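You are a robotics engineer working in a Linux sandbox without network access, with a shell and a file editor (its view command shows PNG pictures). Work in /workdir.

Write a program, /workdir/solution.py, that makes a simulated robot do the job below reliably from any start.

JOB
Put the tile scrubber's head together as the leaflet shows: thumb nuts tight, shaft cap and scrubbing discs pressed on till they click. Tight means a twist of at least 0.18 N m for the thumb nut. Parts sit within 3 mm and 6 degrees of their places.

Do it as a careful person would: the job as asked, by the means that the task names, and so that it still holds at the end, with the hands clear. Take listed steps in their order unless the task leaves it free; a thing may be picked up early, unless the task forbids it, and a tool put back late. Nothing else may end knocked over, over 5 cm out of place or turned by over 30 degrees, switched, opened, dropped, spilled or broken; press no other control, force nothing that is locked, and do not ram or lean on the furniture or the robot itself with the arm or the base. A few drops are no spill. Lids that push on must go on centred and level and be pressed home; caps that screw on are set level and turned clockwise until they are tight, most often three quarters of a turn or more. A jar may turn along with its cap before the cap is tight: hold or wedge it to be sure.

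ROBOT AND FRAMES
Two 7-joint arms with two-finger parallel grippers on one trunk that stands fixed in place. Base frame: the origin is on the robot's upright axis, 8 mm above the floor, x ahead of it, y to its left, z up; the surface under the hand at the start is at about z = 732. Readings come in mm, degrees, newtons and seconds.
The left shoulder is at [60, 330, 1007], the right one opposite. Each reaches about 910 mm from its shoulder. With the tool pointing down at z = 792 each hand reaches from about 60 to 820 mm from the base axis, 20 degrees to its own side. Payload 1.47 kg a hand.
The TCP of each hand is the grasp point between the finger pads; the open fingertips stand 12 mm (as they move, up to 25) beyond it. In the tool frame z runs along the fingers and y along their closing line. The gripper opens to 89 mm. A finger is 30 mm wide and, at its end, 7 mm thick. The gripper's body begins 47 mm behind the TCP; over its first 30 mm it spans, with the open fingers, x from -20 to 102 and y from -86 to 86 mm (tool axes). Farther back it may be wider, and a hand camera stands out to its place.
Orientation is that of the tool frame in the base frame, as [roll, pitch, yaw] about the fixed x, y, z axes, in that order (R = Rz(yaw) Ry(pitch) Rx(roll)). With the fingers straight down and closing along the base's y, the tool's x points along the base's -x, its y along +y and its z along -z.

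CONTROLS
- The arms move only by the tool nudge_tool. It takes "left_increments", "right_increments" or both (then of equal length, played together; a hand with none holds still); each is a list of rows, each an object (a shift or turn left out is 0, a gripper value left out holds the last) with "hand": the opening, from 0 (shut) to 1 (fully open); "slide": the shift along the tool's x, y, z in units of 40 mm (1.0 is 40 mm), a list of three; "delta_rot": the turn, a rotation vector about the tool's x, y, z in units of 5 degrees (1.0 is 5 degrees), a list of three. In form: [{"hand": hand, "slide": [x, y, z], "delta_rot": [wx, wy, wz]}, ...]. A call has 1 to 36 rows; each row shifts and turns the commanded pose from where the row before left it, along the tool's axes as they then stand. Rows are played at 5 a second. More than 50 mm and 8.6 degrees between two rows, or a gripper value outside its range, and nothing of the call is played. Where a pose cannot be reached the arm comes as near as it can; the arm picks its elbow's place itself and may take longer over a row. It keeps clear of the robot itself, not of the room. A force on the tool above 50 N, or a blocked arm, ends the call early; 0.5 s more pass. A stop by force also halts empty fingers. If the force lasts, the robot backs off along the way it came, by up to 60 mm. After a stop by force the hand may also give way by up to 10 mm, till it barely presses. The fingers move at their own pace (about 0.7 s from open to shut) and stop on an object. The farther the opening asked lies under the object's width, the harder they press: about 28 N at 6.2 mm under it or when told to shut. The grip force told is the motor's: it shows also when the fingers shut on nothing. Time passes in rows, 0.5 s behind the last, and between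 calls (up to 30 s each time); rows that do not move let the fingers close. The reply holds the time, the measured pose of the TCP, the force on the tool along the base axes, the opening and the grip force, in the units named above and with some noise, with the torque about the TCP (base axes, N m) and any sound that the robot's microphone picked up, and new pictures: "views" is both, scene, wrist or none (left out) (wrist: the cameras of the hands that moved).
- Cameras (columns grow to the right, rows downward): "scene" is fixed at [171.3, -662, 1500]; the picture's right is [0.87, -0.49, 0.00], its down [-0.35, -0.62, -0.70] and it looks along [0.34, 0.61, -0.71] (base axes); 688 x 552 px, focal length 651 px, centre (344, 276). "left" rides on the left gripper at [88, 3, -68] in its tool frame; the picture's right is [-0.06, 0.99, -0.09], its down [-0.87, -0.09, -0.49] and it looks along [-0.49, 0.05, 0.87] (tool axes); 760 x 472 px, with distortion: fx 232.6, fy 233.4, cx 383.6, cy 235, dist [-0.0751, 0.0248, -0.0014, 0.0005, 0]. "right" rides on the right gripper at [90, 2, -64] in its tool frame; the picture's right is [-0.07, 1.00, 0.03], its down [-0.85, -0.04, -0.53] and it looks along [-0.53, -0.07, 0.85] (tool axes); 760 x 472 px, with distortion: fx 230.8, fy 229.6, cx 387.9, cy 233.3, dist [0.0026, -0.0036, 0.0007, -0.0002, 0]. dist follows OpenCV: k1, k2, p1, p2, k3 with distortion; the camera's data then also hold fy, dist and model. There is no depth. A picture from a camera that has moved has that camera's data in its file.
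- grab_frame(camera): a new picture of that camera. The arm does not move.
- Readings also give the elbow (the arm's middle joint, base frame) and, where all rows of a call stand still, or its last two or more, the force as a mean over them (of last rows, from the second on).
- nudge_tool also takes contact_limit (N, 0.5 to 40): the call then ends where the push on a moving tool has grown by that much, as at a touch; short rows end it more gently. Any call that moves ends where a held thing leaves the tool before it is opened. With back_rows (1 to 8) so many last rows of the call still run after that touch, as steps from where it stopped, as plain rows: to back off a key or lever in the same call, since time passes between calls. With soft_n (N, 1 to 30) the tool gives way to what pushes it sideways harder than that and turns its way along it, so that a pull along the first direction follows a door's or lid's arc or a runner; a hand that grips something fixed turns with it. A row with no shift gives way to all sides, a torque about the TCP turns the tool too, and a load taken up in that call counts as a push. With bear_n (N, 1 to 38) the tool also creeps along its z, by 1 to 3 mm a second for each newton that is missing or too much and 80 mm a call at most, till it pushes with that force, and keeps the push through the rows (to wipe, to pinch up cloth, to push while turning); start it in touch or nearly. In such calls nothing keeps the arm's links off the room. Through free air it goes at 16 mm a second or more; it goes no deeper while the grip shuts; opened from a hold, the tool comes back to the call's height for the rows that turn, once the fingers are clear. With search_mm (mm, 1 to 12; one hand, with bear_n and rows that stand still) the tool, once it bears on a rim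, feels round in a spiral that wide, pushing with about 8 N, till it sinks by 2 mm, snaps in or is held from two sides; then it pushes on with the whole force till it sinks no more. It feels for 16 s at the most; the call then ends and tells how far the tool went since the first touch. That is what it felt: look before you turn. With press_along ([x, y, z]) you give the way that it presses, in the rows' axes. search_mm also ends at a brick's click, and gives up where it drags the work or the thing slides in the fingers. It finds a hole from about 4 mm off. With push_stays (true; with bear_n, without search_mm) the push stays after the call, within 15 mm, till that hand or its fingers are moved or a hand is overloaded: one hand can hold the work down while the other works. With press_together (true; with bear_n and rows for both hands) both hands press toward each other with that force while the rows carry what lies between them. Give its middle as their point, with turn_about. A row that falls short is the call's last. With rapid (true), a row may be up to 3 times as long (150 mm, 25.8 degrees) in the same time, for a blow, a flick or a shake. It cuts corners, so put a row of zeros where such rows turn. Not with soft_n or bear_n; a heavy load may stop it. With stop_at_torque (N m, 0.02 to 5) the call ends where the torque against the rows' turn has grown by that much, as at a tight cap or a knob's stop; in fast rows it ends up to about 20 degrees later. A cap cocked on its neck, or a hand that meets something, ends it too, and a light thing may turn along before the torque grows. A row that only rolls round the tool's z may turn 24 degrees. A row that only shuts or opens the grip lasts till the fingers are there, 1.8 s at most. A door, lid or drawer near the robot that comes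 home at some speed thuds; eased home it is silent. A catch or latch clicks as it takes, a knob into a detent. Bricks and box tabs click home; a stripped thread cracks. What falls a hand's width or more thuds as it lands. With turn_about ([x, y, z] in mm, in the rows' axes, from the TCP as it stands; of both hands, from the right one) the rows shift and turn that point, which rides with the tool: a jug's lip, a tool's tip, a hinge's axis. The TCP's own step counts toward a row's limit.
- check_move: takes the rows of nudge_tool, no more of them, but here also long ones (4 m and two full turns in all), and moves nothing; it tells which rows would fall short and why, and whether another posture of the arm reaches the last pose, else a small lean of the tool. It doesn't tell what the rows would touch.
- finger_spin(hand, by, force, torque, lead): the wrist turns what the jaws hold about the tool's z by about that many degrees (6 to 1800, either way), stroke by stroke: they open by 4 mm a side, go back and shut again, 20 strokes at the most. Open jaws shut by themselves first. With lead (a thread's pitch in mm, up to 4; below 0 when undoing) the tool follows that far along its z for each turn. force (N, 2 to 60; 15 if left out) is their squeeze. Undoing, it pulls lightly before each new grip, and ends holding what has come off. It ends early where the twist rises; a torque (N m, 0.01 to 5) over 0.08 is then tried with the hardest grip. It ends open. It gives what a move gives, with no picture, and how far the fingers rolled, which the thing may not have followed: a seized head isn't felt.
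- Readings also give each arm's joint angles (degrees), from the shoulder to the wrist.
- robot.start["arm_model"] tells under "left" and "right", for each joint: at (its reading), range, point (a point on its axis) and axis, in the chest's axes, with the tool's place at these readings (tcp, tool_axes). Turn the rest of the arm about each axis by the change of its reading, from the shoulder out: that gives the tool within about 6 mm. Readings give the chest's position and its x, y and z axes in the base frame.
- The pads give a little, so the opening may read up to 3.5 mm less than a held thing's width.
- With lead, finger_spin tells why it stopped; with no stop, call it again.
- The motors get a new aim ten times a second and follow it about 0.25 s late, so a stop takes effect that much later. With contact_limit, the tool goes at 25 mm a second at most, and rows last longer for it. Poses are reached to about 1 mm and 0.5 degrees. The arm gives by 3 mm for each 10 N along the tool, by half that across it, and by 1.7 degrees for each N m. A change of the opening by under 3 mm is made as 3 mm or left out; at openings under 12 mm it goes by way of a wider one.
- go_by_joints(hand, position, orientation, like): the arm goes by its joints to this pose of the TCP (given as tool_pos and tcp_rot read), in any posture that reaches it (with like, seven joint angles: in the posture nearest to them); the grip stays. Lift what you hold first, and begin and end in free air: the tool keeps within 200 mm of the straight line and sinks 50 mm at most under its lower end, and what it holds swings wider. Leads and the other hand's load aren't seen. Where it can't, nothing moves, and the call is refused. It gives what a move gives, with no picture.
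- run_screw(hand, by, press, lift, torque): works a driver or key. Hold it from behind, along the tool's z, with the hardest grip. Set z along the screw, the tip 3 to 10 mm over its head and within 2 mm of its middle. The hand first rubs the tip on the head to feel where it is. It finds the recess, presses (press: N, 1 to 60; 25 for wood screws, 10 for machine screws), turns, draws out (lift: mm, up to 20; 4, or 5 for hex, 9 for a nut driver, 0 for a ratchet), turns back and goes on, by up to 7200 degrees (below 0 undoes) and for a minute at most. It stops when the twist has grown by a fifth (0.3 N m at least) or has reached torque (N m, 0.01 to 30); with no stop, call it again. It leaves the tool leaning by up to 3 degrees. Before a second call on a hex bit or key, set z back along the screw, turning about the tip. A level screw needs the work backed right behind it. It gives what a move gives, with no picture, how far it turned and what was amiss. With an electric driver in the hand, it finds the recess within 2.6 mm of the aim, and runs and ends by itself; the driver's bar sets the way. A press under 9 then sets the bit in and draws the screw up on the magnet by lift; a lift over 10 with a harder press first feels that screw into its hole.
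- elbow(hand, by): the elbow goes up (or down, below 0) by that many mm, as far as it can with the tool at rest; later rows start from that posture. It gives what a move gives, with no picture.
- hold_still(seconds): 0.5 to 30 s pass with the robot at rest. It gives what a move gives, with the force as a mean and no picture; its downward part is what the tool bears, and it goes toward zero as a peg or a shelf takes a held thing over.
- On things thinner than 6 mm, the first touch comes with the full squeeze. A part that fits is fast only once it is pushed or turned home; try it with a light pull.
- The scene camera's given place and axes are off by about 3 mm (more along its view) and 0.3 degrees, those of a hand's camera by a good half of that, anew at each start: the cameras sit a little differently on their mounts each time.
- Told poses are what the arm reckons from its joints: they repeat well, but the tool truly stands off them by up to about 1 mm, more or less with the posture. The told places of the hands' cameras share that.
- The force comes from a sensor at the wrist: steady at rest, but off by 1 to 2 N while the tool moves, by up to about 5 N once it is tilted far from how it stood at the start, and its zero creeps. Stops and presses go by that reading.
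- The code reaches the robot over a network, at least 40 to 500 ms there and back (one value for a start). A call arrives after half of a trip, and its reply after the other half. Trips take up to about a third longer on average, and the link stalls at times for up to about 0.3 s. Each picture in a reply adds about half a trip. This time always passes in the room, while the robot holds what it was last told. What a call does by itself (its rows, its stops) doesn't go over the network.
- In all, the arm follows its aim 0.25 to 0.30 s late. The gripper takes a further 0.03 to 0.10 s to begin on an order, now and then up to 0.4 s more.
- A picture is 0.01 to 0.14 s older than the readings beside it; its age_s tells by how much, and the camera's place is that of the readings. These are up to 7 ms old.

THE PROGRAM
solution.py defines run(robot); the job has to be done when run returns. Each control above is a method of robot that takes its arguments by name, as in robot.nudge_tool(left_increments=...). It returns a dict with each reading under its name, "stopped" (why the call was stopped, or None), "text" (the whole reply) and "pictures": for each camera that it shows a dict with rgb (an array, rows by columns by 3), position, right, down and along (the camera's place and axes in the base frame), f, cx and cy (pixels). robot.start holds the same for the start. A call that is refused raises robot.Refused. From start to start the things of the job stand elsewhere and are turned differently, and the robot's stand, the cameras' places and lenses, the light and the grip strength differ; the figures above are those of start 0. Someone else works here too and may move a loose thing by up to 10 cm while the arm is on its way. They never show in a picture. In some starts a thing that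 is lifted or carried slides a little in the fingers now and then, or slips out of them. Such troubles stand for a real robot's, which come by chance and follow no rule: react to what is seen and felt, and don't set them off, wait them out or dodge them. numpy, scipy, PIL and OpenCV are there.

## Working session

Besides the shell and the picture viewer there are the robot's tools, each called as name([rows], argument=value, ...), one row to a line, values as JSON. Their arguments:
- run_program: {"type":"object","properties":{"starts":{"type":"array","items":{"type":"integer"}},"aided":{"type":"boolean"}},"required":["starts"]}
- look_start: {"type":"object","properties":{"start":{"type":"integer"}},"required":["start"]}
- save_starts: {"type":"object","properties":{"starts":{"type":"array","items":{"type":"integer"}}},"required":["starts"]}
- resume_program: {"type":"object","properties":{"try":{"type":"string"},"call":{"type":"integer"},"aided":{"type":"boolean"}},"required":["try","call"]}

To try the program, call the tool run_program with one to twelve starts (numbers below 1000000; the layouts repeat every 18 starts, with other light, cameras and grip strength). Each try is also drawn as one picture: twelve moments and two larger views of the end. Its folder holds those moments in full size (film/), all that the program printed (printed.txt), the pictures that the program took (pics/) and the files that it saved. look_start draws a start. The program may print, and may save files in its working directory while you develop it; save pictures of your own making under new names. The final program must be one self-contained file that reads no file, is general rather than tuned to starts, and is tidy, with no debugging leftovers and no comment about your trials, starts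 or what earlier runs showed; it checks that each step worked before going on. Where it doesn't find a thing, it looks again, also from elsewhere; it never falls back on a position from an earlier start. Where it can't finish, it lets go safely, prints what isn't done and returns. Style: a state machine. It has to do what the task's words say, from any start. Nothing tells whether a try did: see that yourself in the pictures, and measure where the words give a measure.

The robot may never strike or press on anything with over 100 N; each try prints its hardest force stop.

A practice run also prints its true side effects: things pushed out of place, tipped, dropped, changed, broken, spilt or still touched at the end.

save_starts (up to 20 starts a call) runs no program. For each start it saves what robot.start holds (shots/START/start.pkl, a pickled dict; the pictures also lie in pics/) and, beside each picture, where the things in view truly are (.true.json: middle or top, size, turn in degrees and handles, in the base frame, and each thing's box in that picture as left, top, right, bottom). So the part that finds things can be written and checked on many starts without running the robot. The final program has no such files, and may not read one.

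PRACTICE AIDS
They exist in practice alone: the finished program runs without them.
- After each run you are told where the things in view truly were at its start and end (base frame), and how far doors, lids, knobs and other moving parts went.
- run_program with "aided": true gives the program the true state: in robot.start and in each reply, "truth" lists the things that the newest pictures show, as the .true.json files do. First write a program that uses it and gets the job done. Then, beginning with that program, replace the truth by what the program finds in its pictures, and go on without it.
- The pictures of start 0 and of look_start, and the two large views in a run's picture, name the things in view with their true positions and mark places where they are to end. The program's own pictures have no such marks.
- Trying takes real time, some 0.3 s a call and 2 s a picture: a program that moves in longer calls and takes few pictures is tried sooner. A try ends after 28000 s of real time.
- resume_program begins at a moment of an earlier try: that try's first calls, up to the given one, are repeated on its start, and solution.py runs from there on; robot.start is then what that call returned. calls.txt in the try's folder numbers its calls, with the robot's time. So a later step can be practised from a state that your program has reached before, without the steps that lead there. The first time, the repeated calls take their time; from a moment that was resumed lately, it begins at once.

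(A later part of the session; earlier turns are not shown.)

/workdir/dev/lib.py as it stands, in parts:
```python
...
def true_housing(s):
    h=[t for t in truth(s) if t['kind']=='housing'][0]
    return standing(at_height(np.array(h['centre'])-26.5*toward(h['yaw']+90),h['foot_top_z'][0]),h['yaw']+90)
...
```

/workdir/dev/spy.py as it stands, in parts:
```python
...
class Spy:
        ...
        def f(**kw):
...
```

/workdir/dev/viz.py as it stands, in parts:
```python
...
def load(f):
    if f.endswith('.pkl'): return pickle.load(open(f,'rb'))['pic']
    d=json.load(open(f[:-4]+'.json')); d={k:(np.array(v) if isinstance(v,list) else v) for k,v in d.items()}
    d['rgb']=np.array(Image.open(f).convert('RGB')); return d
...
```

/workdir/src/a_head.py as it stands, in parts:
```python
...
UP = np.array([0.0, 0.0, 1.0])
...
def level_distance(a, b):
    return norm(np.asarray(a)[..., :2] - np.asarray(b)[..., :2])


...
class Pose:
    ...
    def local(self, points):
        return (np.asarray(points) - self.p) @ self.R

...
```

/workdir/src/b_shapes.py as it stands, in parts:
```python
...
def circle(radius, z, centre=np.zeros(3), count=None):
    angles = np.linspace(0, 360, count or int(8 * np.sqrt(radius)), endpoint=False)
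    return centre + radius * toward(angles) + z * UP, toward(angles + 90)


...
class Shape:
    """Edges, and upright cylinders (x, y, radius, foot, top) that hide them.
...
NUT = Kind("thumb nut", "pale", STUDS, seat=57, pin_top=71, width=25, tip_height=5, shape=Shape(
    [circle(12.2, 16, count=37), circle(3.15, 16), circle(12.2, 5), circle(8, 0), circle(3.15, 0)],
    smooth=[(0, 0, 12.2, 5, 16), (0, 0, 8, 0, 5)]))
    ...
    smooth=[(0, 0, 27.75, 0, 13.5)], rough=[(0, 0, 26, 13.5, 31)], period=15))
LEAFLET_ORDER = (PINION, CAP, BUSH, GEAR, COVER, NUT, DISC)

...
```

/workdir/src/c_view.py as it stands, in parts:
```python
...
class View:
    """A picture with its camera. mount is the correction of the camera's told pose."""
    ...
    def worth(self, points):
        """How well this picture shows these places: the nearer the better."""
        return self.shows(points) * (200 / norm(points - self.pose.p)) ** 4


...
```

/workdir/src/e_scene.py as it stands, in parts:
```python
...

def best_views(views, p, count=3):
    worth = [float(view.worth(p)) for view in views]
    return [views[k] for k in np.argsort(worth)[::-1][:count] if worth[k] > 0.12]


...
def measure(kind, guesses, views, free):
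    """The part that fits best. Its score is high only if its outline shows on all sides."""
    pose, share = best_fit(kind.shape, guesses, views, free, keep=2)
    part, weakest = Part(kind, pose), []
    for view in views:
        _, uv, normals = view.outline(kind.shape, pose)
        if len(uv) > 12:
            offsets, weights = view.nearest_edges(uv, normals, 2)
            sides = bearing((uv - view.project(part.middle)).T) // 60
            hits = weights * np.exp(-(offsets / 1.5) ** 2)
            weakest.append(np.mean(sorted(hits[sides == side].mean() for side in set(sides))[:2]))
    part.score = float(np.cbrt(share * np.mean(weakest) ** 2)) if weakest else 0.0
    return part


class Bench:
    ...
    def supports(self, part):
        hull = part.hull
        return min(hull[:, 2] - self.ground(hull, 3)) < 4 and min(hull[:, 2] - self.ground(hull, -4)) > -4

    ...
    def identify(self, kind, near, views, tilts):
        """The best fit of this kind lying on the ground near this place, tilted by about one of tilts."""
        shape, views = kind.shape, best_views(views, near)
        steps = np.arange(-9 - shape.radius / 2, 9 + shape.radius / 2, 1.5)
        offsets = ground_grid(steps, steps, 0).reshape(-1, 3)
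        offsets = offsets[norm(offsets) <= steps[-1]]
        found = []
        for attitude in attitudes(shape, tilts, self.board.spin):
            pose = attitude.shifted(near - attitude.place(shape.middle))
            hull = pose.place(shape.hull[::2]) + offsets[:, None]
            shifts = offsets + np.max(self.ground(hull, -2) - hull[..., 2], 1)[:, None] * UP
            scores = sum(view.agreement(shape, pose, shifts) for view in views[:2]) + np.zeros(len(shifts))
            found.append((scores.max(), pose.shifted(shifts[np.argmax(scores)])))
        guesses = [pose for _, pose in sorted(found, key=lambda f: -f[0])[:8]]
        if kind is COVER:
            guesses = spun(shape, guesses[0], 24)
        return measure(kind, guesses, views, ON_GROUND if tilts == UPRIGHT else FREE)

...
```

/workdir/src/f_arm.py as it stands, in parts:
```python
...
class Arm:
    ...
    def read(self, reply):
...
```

View /workdir/m.png

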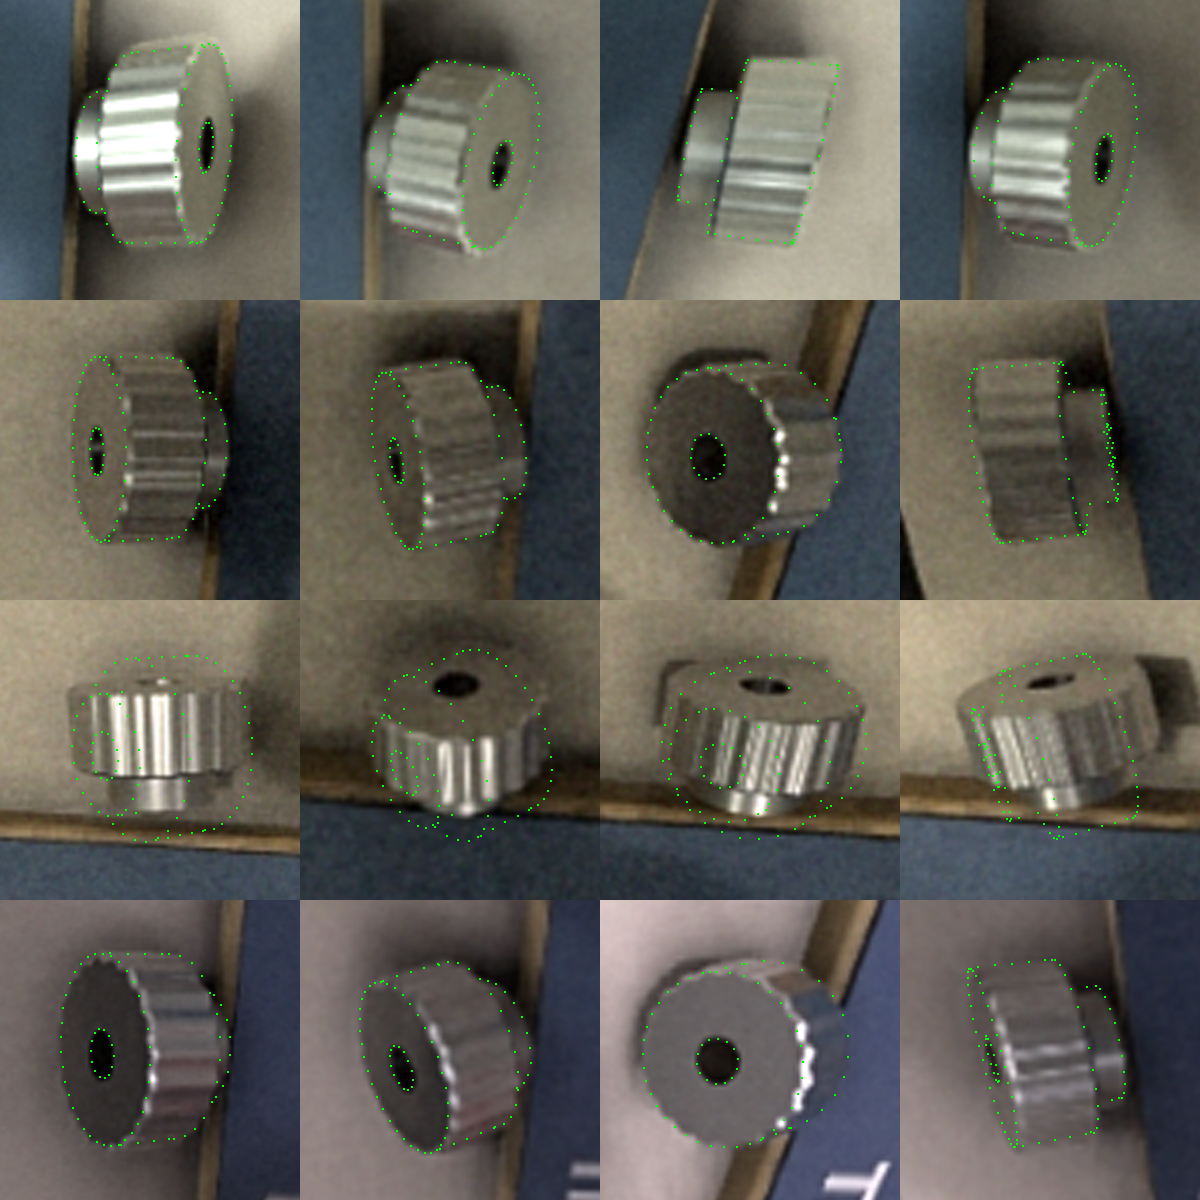

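```bash
cd /workdir && python3 - <<'E'
s=open('src/b_shapes.py').read()
s=s.replace("LEAFLET_ORDER =",'''KNURLED_NUT = Shape([(NUT.shape.points, NUT.shape.tangents), (circle(12.2, 10.5, count=60)[0], np.tile(UP, (60, 1)))],
                    NUT.shape.smooth)
LEAFLET_ORDER =''').replace("circle(12.2, 16, count=37)","circle(12.4, 16, count=37)").replace("12.2","12.4")
open('src/b_shapes.py','w').write(s)
s=open('src/e_scene.py').read()
s=s.replace("shape, views = kind.shape, best_views(views, near)","shape, views = KNURLED_NUT if kind is NUT else kind.shape, best_views(views, near)")
s=s.replace("for view in views[:2]) + np.zeros","for view in views[:3]) + np.zeros").replace("key=lambda f: -f[0])[:8]]","key=lambda f: -f[0])[:16]]").replace("def best_views(views, p, count=3):","def best_views(views, p, count=4):")
s=s.replace("if worth[k] > 0.12]","if worth[k] > max(0.1, 0.25 * max(worth))]").replace("free, keep=2)","free)")
open('src/e_scene.py','w').write(s)
E
(OMP_NUM_THREADS=1 python3 dev/t2.py 1 5 6 8 9 12 > /tmp/a.txt & OMP_NUM_THREADS=1 python3 dev/t2.py 13 14 15 16 17 26 > /tmp/b.txt; wait); cat /tmp/a.txt /tmp/b.txt | sed 's/:0\./:./g'
```

```text
1 9 15 minup bush0:.46@0,d0.8 odd gear20:.67@21,d1.2 WRONG REJ
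    close gear21:.62@21,d0.6
5 11 15 minup bush0:.54@0,d1.8 odd bush35:.54@35,d0.9 nut66:.44@66,d1.2 WRONG REJ cap0:.33
    close bush35:.63@35,d0.3 nut68:.45@66,d0.8
6 8 15 minup nut0:.62@0,d1.0 odd disc20:.80@20,d0.6 WRONG REJ
    close disc19:.66@20,d0.5
8 6 15 minup nut0:.53@0,d0.6 odd nut67:.46@62,d1.5 cap93:.61@90,d1.1 WRONG REJ
    close cap91:.63@90,d0.6 nut62:.48@62,d1.7
9 16 15 minup bush0:.52@0,d0.9 odd disc20:.73@20,d1.7 gear23:.65@24,d1.5 cap10:.36@0,d1.8 WRONG REJ
    close cap3:.53@0,d1.0 disc20:.69@20,d0.4 gear24:.64@24,d0.6
12 10 14 minup cover0:.63@0,d0.6 odd WRONG REJ
    close nut60:.57@57,d0.9
13 11 15 minup cap0:.58@0,d1.8 odd disc20:.72@20,d1.4 nut19:.44@23,d2.8 WRONG REJ
    close disc20:.70@20,d0.7 nut23:.50@23,d1.7
14 12 15 minup cap0:.49@0,d1.1 odd gear18:.57@18,d2.0 bush103:.45@104,d1.3 WRONG REJ
    close bush104:.45@104,d1.1 gear18:.50@18,d1.0
15 7 15 minup nut0:.56@0,d0.4 odd nut57:.58@56,d0.2 WRONG REJ
    close nut59:.63@56,d1.1
16 9 15 minup cap0:.55@0,d1.3 odd disc19:.77@19,d1.5 bush37:.57@39,d1.4 WRONG REJ
    close bush39:.66@39,d0.8 cap3:.51@0,d0.8 disc19:.63@19,d0.6
17 7 15 minup cap0:.47@0,d1.0 odd nut68:.58@66,d2.9 nut89:.49@90,d1.6 WRONG REJ
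    close nut67:.56@66,d2.0 nut89:.43@90,d1.0
26 7 15 minup nut0:.51@0,d0.3 odd nut59:.46@62,d1.5 cap95:.57@90,d1.3 WRONG REJ
    close cap91:.58@90,d1.1 nut64:.50@62,d2.0
```

```bash
cd /workdir && sed -i 's/self.ground(hull, 3)) < 4 and min(hull\[:, 2\] - self.ground(hull, -4)) > -4/self.ground(hull, 3)) < 4 and min(hull[:, 2] - self.ground(hull, -5)) > -7/' src/e_scene.py && cat > dev/t3.py <<'E'
exec(open('dev/lib.py').read())
v=View(viz.load('shots/8/pics/000_scene.png'));H=true_housing(8)
def ray(u): return v.pose.R@np.append((np.array(u)-v.centre)/v.focal,1)
def hit(u,p,n): r=ray(u);return v.pose.p+r*((p-v.pose.p)@n)/(r@n)
a,b=[hit(u,H.p-12*UP,UP) for u in((390,123),(532,265))];c=hit((654,165),b,b-a)
print(H.local(a),H.local(b),H.local(c),level_distance(b,c)/(c[2]-b[2]))
E
python3 dev/t3.py; grep -n 'nut' runs/009_start0/log.txt | head -5; dev/lg 009_start0 0 9999 230 | tail -22; dev/lg 009_start4 0 9999 230 | tail -8; grep -h check runs/*/log.txt | head -3
```

```text
[199.93 237.53 -12.  ] [ 232.71 -171.56  -12.  ] [ 357.5  -161.57  290.12] 0.41437936377783074
93 t123.5 l n=1 P[577.8,-1.3,850.6] R[90.4] F[-0.3,0.3,-0.6] Tz0.0 w13.6 
94 t124.3 l n=1 P[578.7,-1.5,850.8] R[89.9] F[-0.1,0.0,-0.5] Tz-0.01 w13.6 
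# miss [-0.31 -0.17 -0.14  0.4  -0.1   0.1 ]
95 t126.8 l n=16 cl=6 P[579.1,-1.8,837.4] R[89.9] F[0.1,0.7,0.9] Tz0.0 w13.3 { row 10: touch}
# z 49.75 [ -0.71   0.13 -15.74   0.4   -0.1    0.1 ]
96 t133.3 l n=5 bear_n=8 search_mm=3 P[578.7,-5.3,811.1] R[90.0] F[-0.4,0.3,2.1] Tz0.01 w13.3 { row 5: it sank and bears again,or is held from two sides; the commanded pose is now th','the left tool went since the first touch': [-
# z 23.44 [-0.31  3.63 10.56 -0.1   0.2   0.  ]
97 t134.3 l n=1 P[578.5,-5.3,810.1] R[90.0] F[0.0,0.6,0.1] Tz-0.01 w22.4 
98 t135.1 l n=1 P[578.0,-4.8,849.8] R[90.1] F[-0.2,0.3,-0.6] Tz-0.01 w22.4 
# placed [42.59 -0.35 33.62] 0.68 [('bronze bush', [578.0, -3.0, 789.0], [778.0, 800.0], 0)]
100 t136.1 l n=1 P[579.1,-5.7,879.2] R[90.1] F[-0.4,0.1,-0.3] Tz0.0 w22.4 
101 t138.1 l n=6 P[640.1,251.4,879.0] R[90.1] F[0.2,0.5,-0.5] Tz-0.01 w38.5 
102 t139.9 l n=2 P[639.8,250.5,814.7] R[90.0] F[-0.4,0.4,0.0] Tz-0.01 w38.5 
# bush [640. 296. 744.] 140.0 one view [639.56 295.25 744.  ] 140.0 0.48
104 t141.0 l n=2 P[639.5,295.2,803.8] R[89.9] F[-0.1,0.0,-0.1] Tz0.0 w38.5 
# two views [639.87 297.1  753.04] 140.0 0.81
# two views z fixed [639.83 293.62 744.  ] 140.0 0.44
106 t142.7 l n=1 cl=8 P[640.0,293.8,779.5] R[90.0] F[0.0,0.0,-0.4] Tz0.0 w38.5 
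107 t143.9 l n=1 P[640.0,293.8,779.5] R[90.0] F[-0.1,0.0,-0.4] Tz0.0 w14.0 
# held [-0.24 -0.11 35.5 ]
# in hand [-1.01 -0.47 35.5 ] 140.0 0.33
109 t145.2 l n=3 P[639.6,293.8,879.9] R[90.0] F[-0.2,0.1,0.0] Tz0.0 w0.0 { row 3: the held thing left the tool; the commanded pose is now the measured one'}
289 t612.3 go_by_ l  P[369.6,400.1,999.7] R[90.1] F[0.1,0.0,0.1] Tz0.0 w32.8 
290 t615.4 r n=11 P[423.5,32.2,884.8] R[-89.9] F[0.1,0.1,0.2] Tz-0.01 w79.6 
291 t616.5 r n=2 P[424.3,31.4,821.4] R[-90.0] F[-0.3,0.4,0.2] Tz0.0 w79.6 
# disc [425. -13. 753.] -12.0 one view [425.01 -13.76 753.  ] -11.24 0.26
293 t617.8 r n=2 P[424.2,-13.8,801.3] R[-89.9] F[-0.2,0.0,0.4] Tz0.0 w79.6 
# two views [424.83 -13.87 753.01] -11.35 0.25
# two views z fixed [424.81 -13.85 753.  ] -11.32 0.25
295 t619.9 r n=1 cl=8 P[424.5,-13.5,784.2] R[-90.0] F[-0.1,-0.3,0.1] Tz-0.01 w79.6 { row 1: touch}
```

```bash
cd /workdir && grep -B3 -A1 'finger' runs/009_start4/log.txt | sed -e 's/ |J.*//' | cut -c1-330 | head -24
```

```text
# z 73.27 [ -0.37   2.19 -16.27   0.4    0.4   -0.1 ]
276 t411.0 nudge_ l n=5 bear_n=8 search_mm=3 P[590.1,40.9,842.8] R[-179.6,0.5,90.0] F[-1.1,0.1,2.3] Tz0.0 w24.4 {'stopped': 'stopped in row 5 (left hand): it sank and bears again,or is held from two sides; the commanded pose is now th','the left tool went since the first touch': [-1.8,3.1,-4.1]}
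# z 67.87 [  0.83  -0.31 -10.87   0.5   -0.4    0.  ]
277 t452.2 finger l by=720 lead=1.0 torque=0.25 P[589.9,41.1,843.1] R[179.7,-0.4,-90.2] F[-0.3,-0.1,0.2] Tz0.0 w37.6 {'fingers rolled': 720.0,'strokes': 5}
# z 68.17 ow: [275.0, 297.2, 1209.9]
--
right_mean force: [-0.1, 0.33, -0.15]
right_wrist_torque: [-0.05, 0.01, 0.0]
right_grip_width: 32.3
right_finger_force: 0.0
right_joint angles: [-83.2, -57.4, 49.3, 137.1, 39.8, 88.6, 37.9]
right_elbow: [73.1, -99.1, 1194.0]
chest position: [-0.1, -0.1, 1007.0]
chest axes: [[1.0, 0.0, 0.0], [0.0, 1.0, 0.0], [0.0, 0.0, 1.0]]
fingers rolled: 720.0
strokes: 5
278 pic left
# [{'name': 'thumb nut', 'centre': [590.0, 38.0, 827.0], 'size': [26.0, 26.0, 16.0], 'yaw': 137.0, 'tilt': 25, 'foot_top_z': [812.0, 842.0]}]
279 t502.5 finger l by=720 lead=1.0 torque=0.25 P[590.0,40.4,842.3] R[179.5,-1.0,-90.3] F[0.0,-0.1,0.1] Tz-0.01 w37.6 {'fingers rolled': 720.0,'strokes': 6}
# z 67.38  [264.0, 278.1, 1217.9]
--
right_mean force: [-0.16, -0.14, -0.16]
right_wrist_torque: [0.03, -0.01, 0.0]
right_grip_width: 32.3
```

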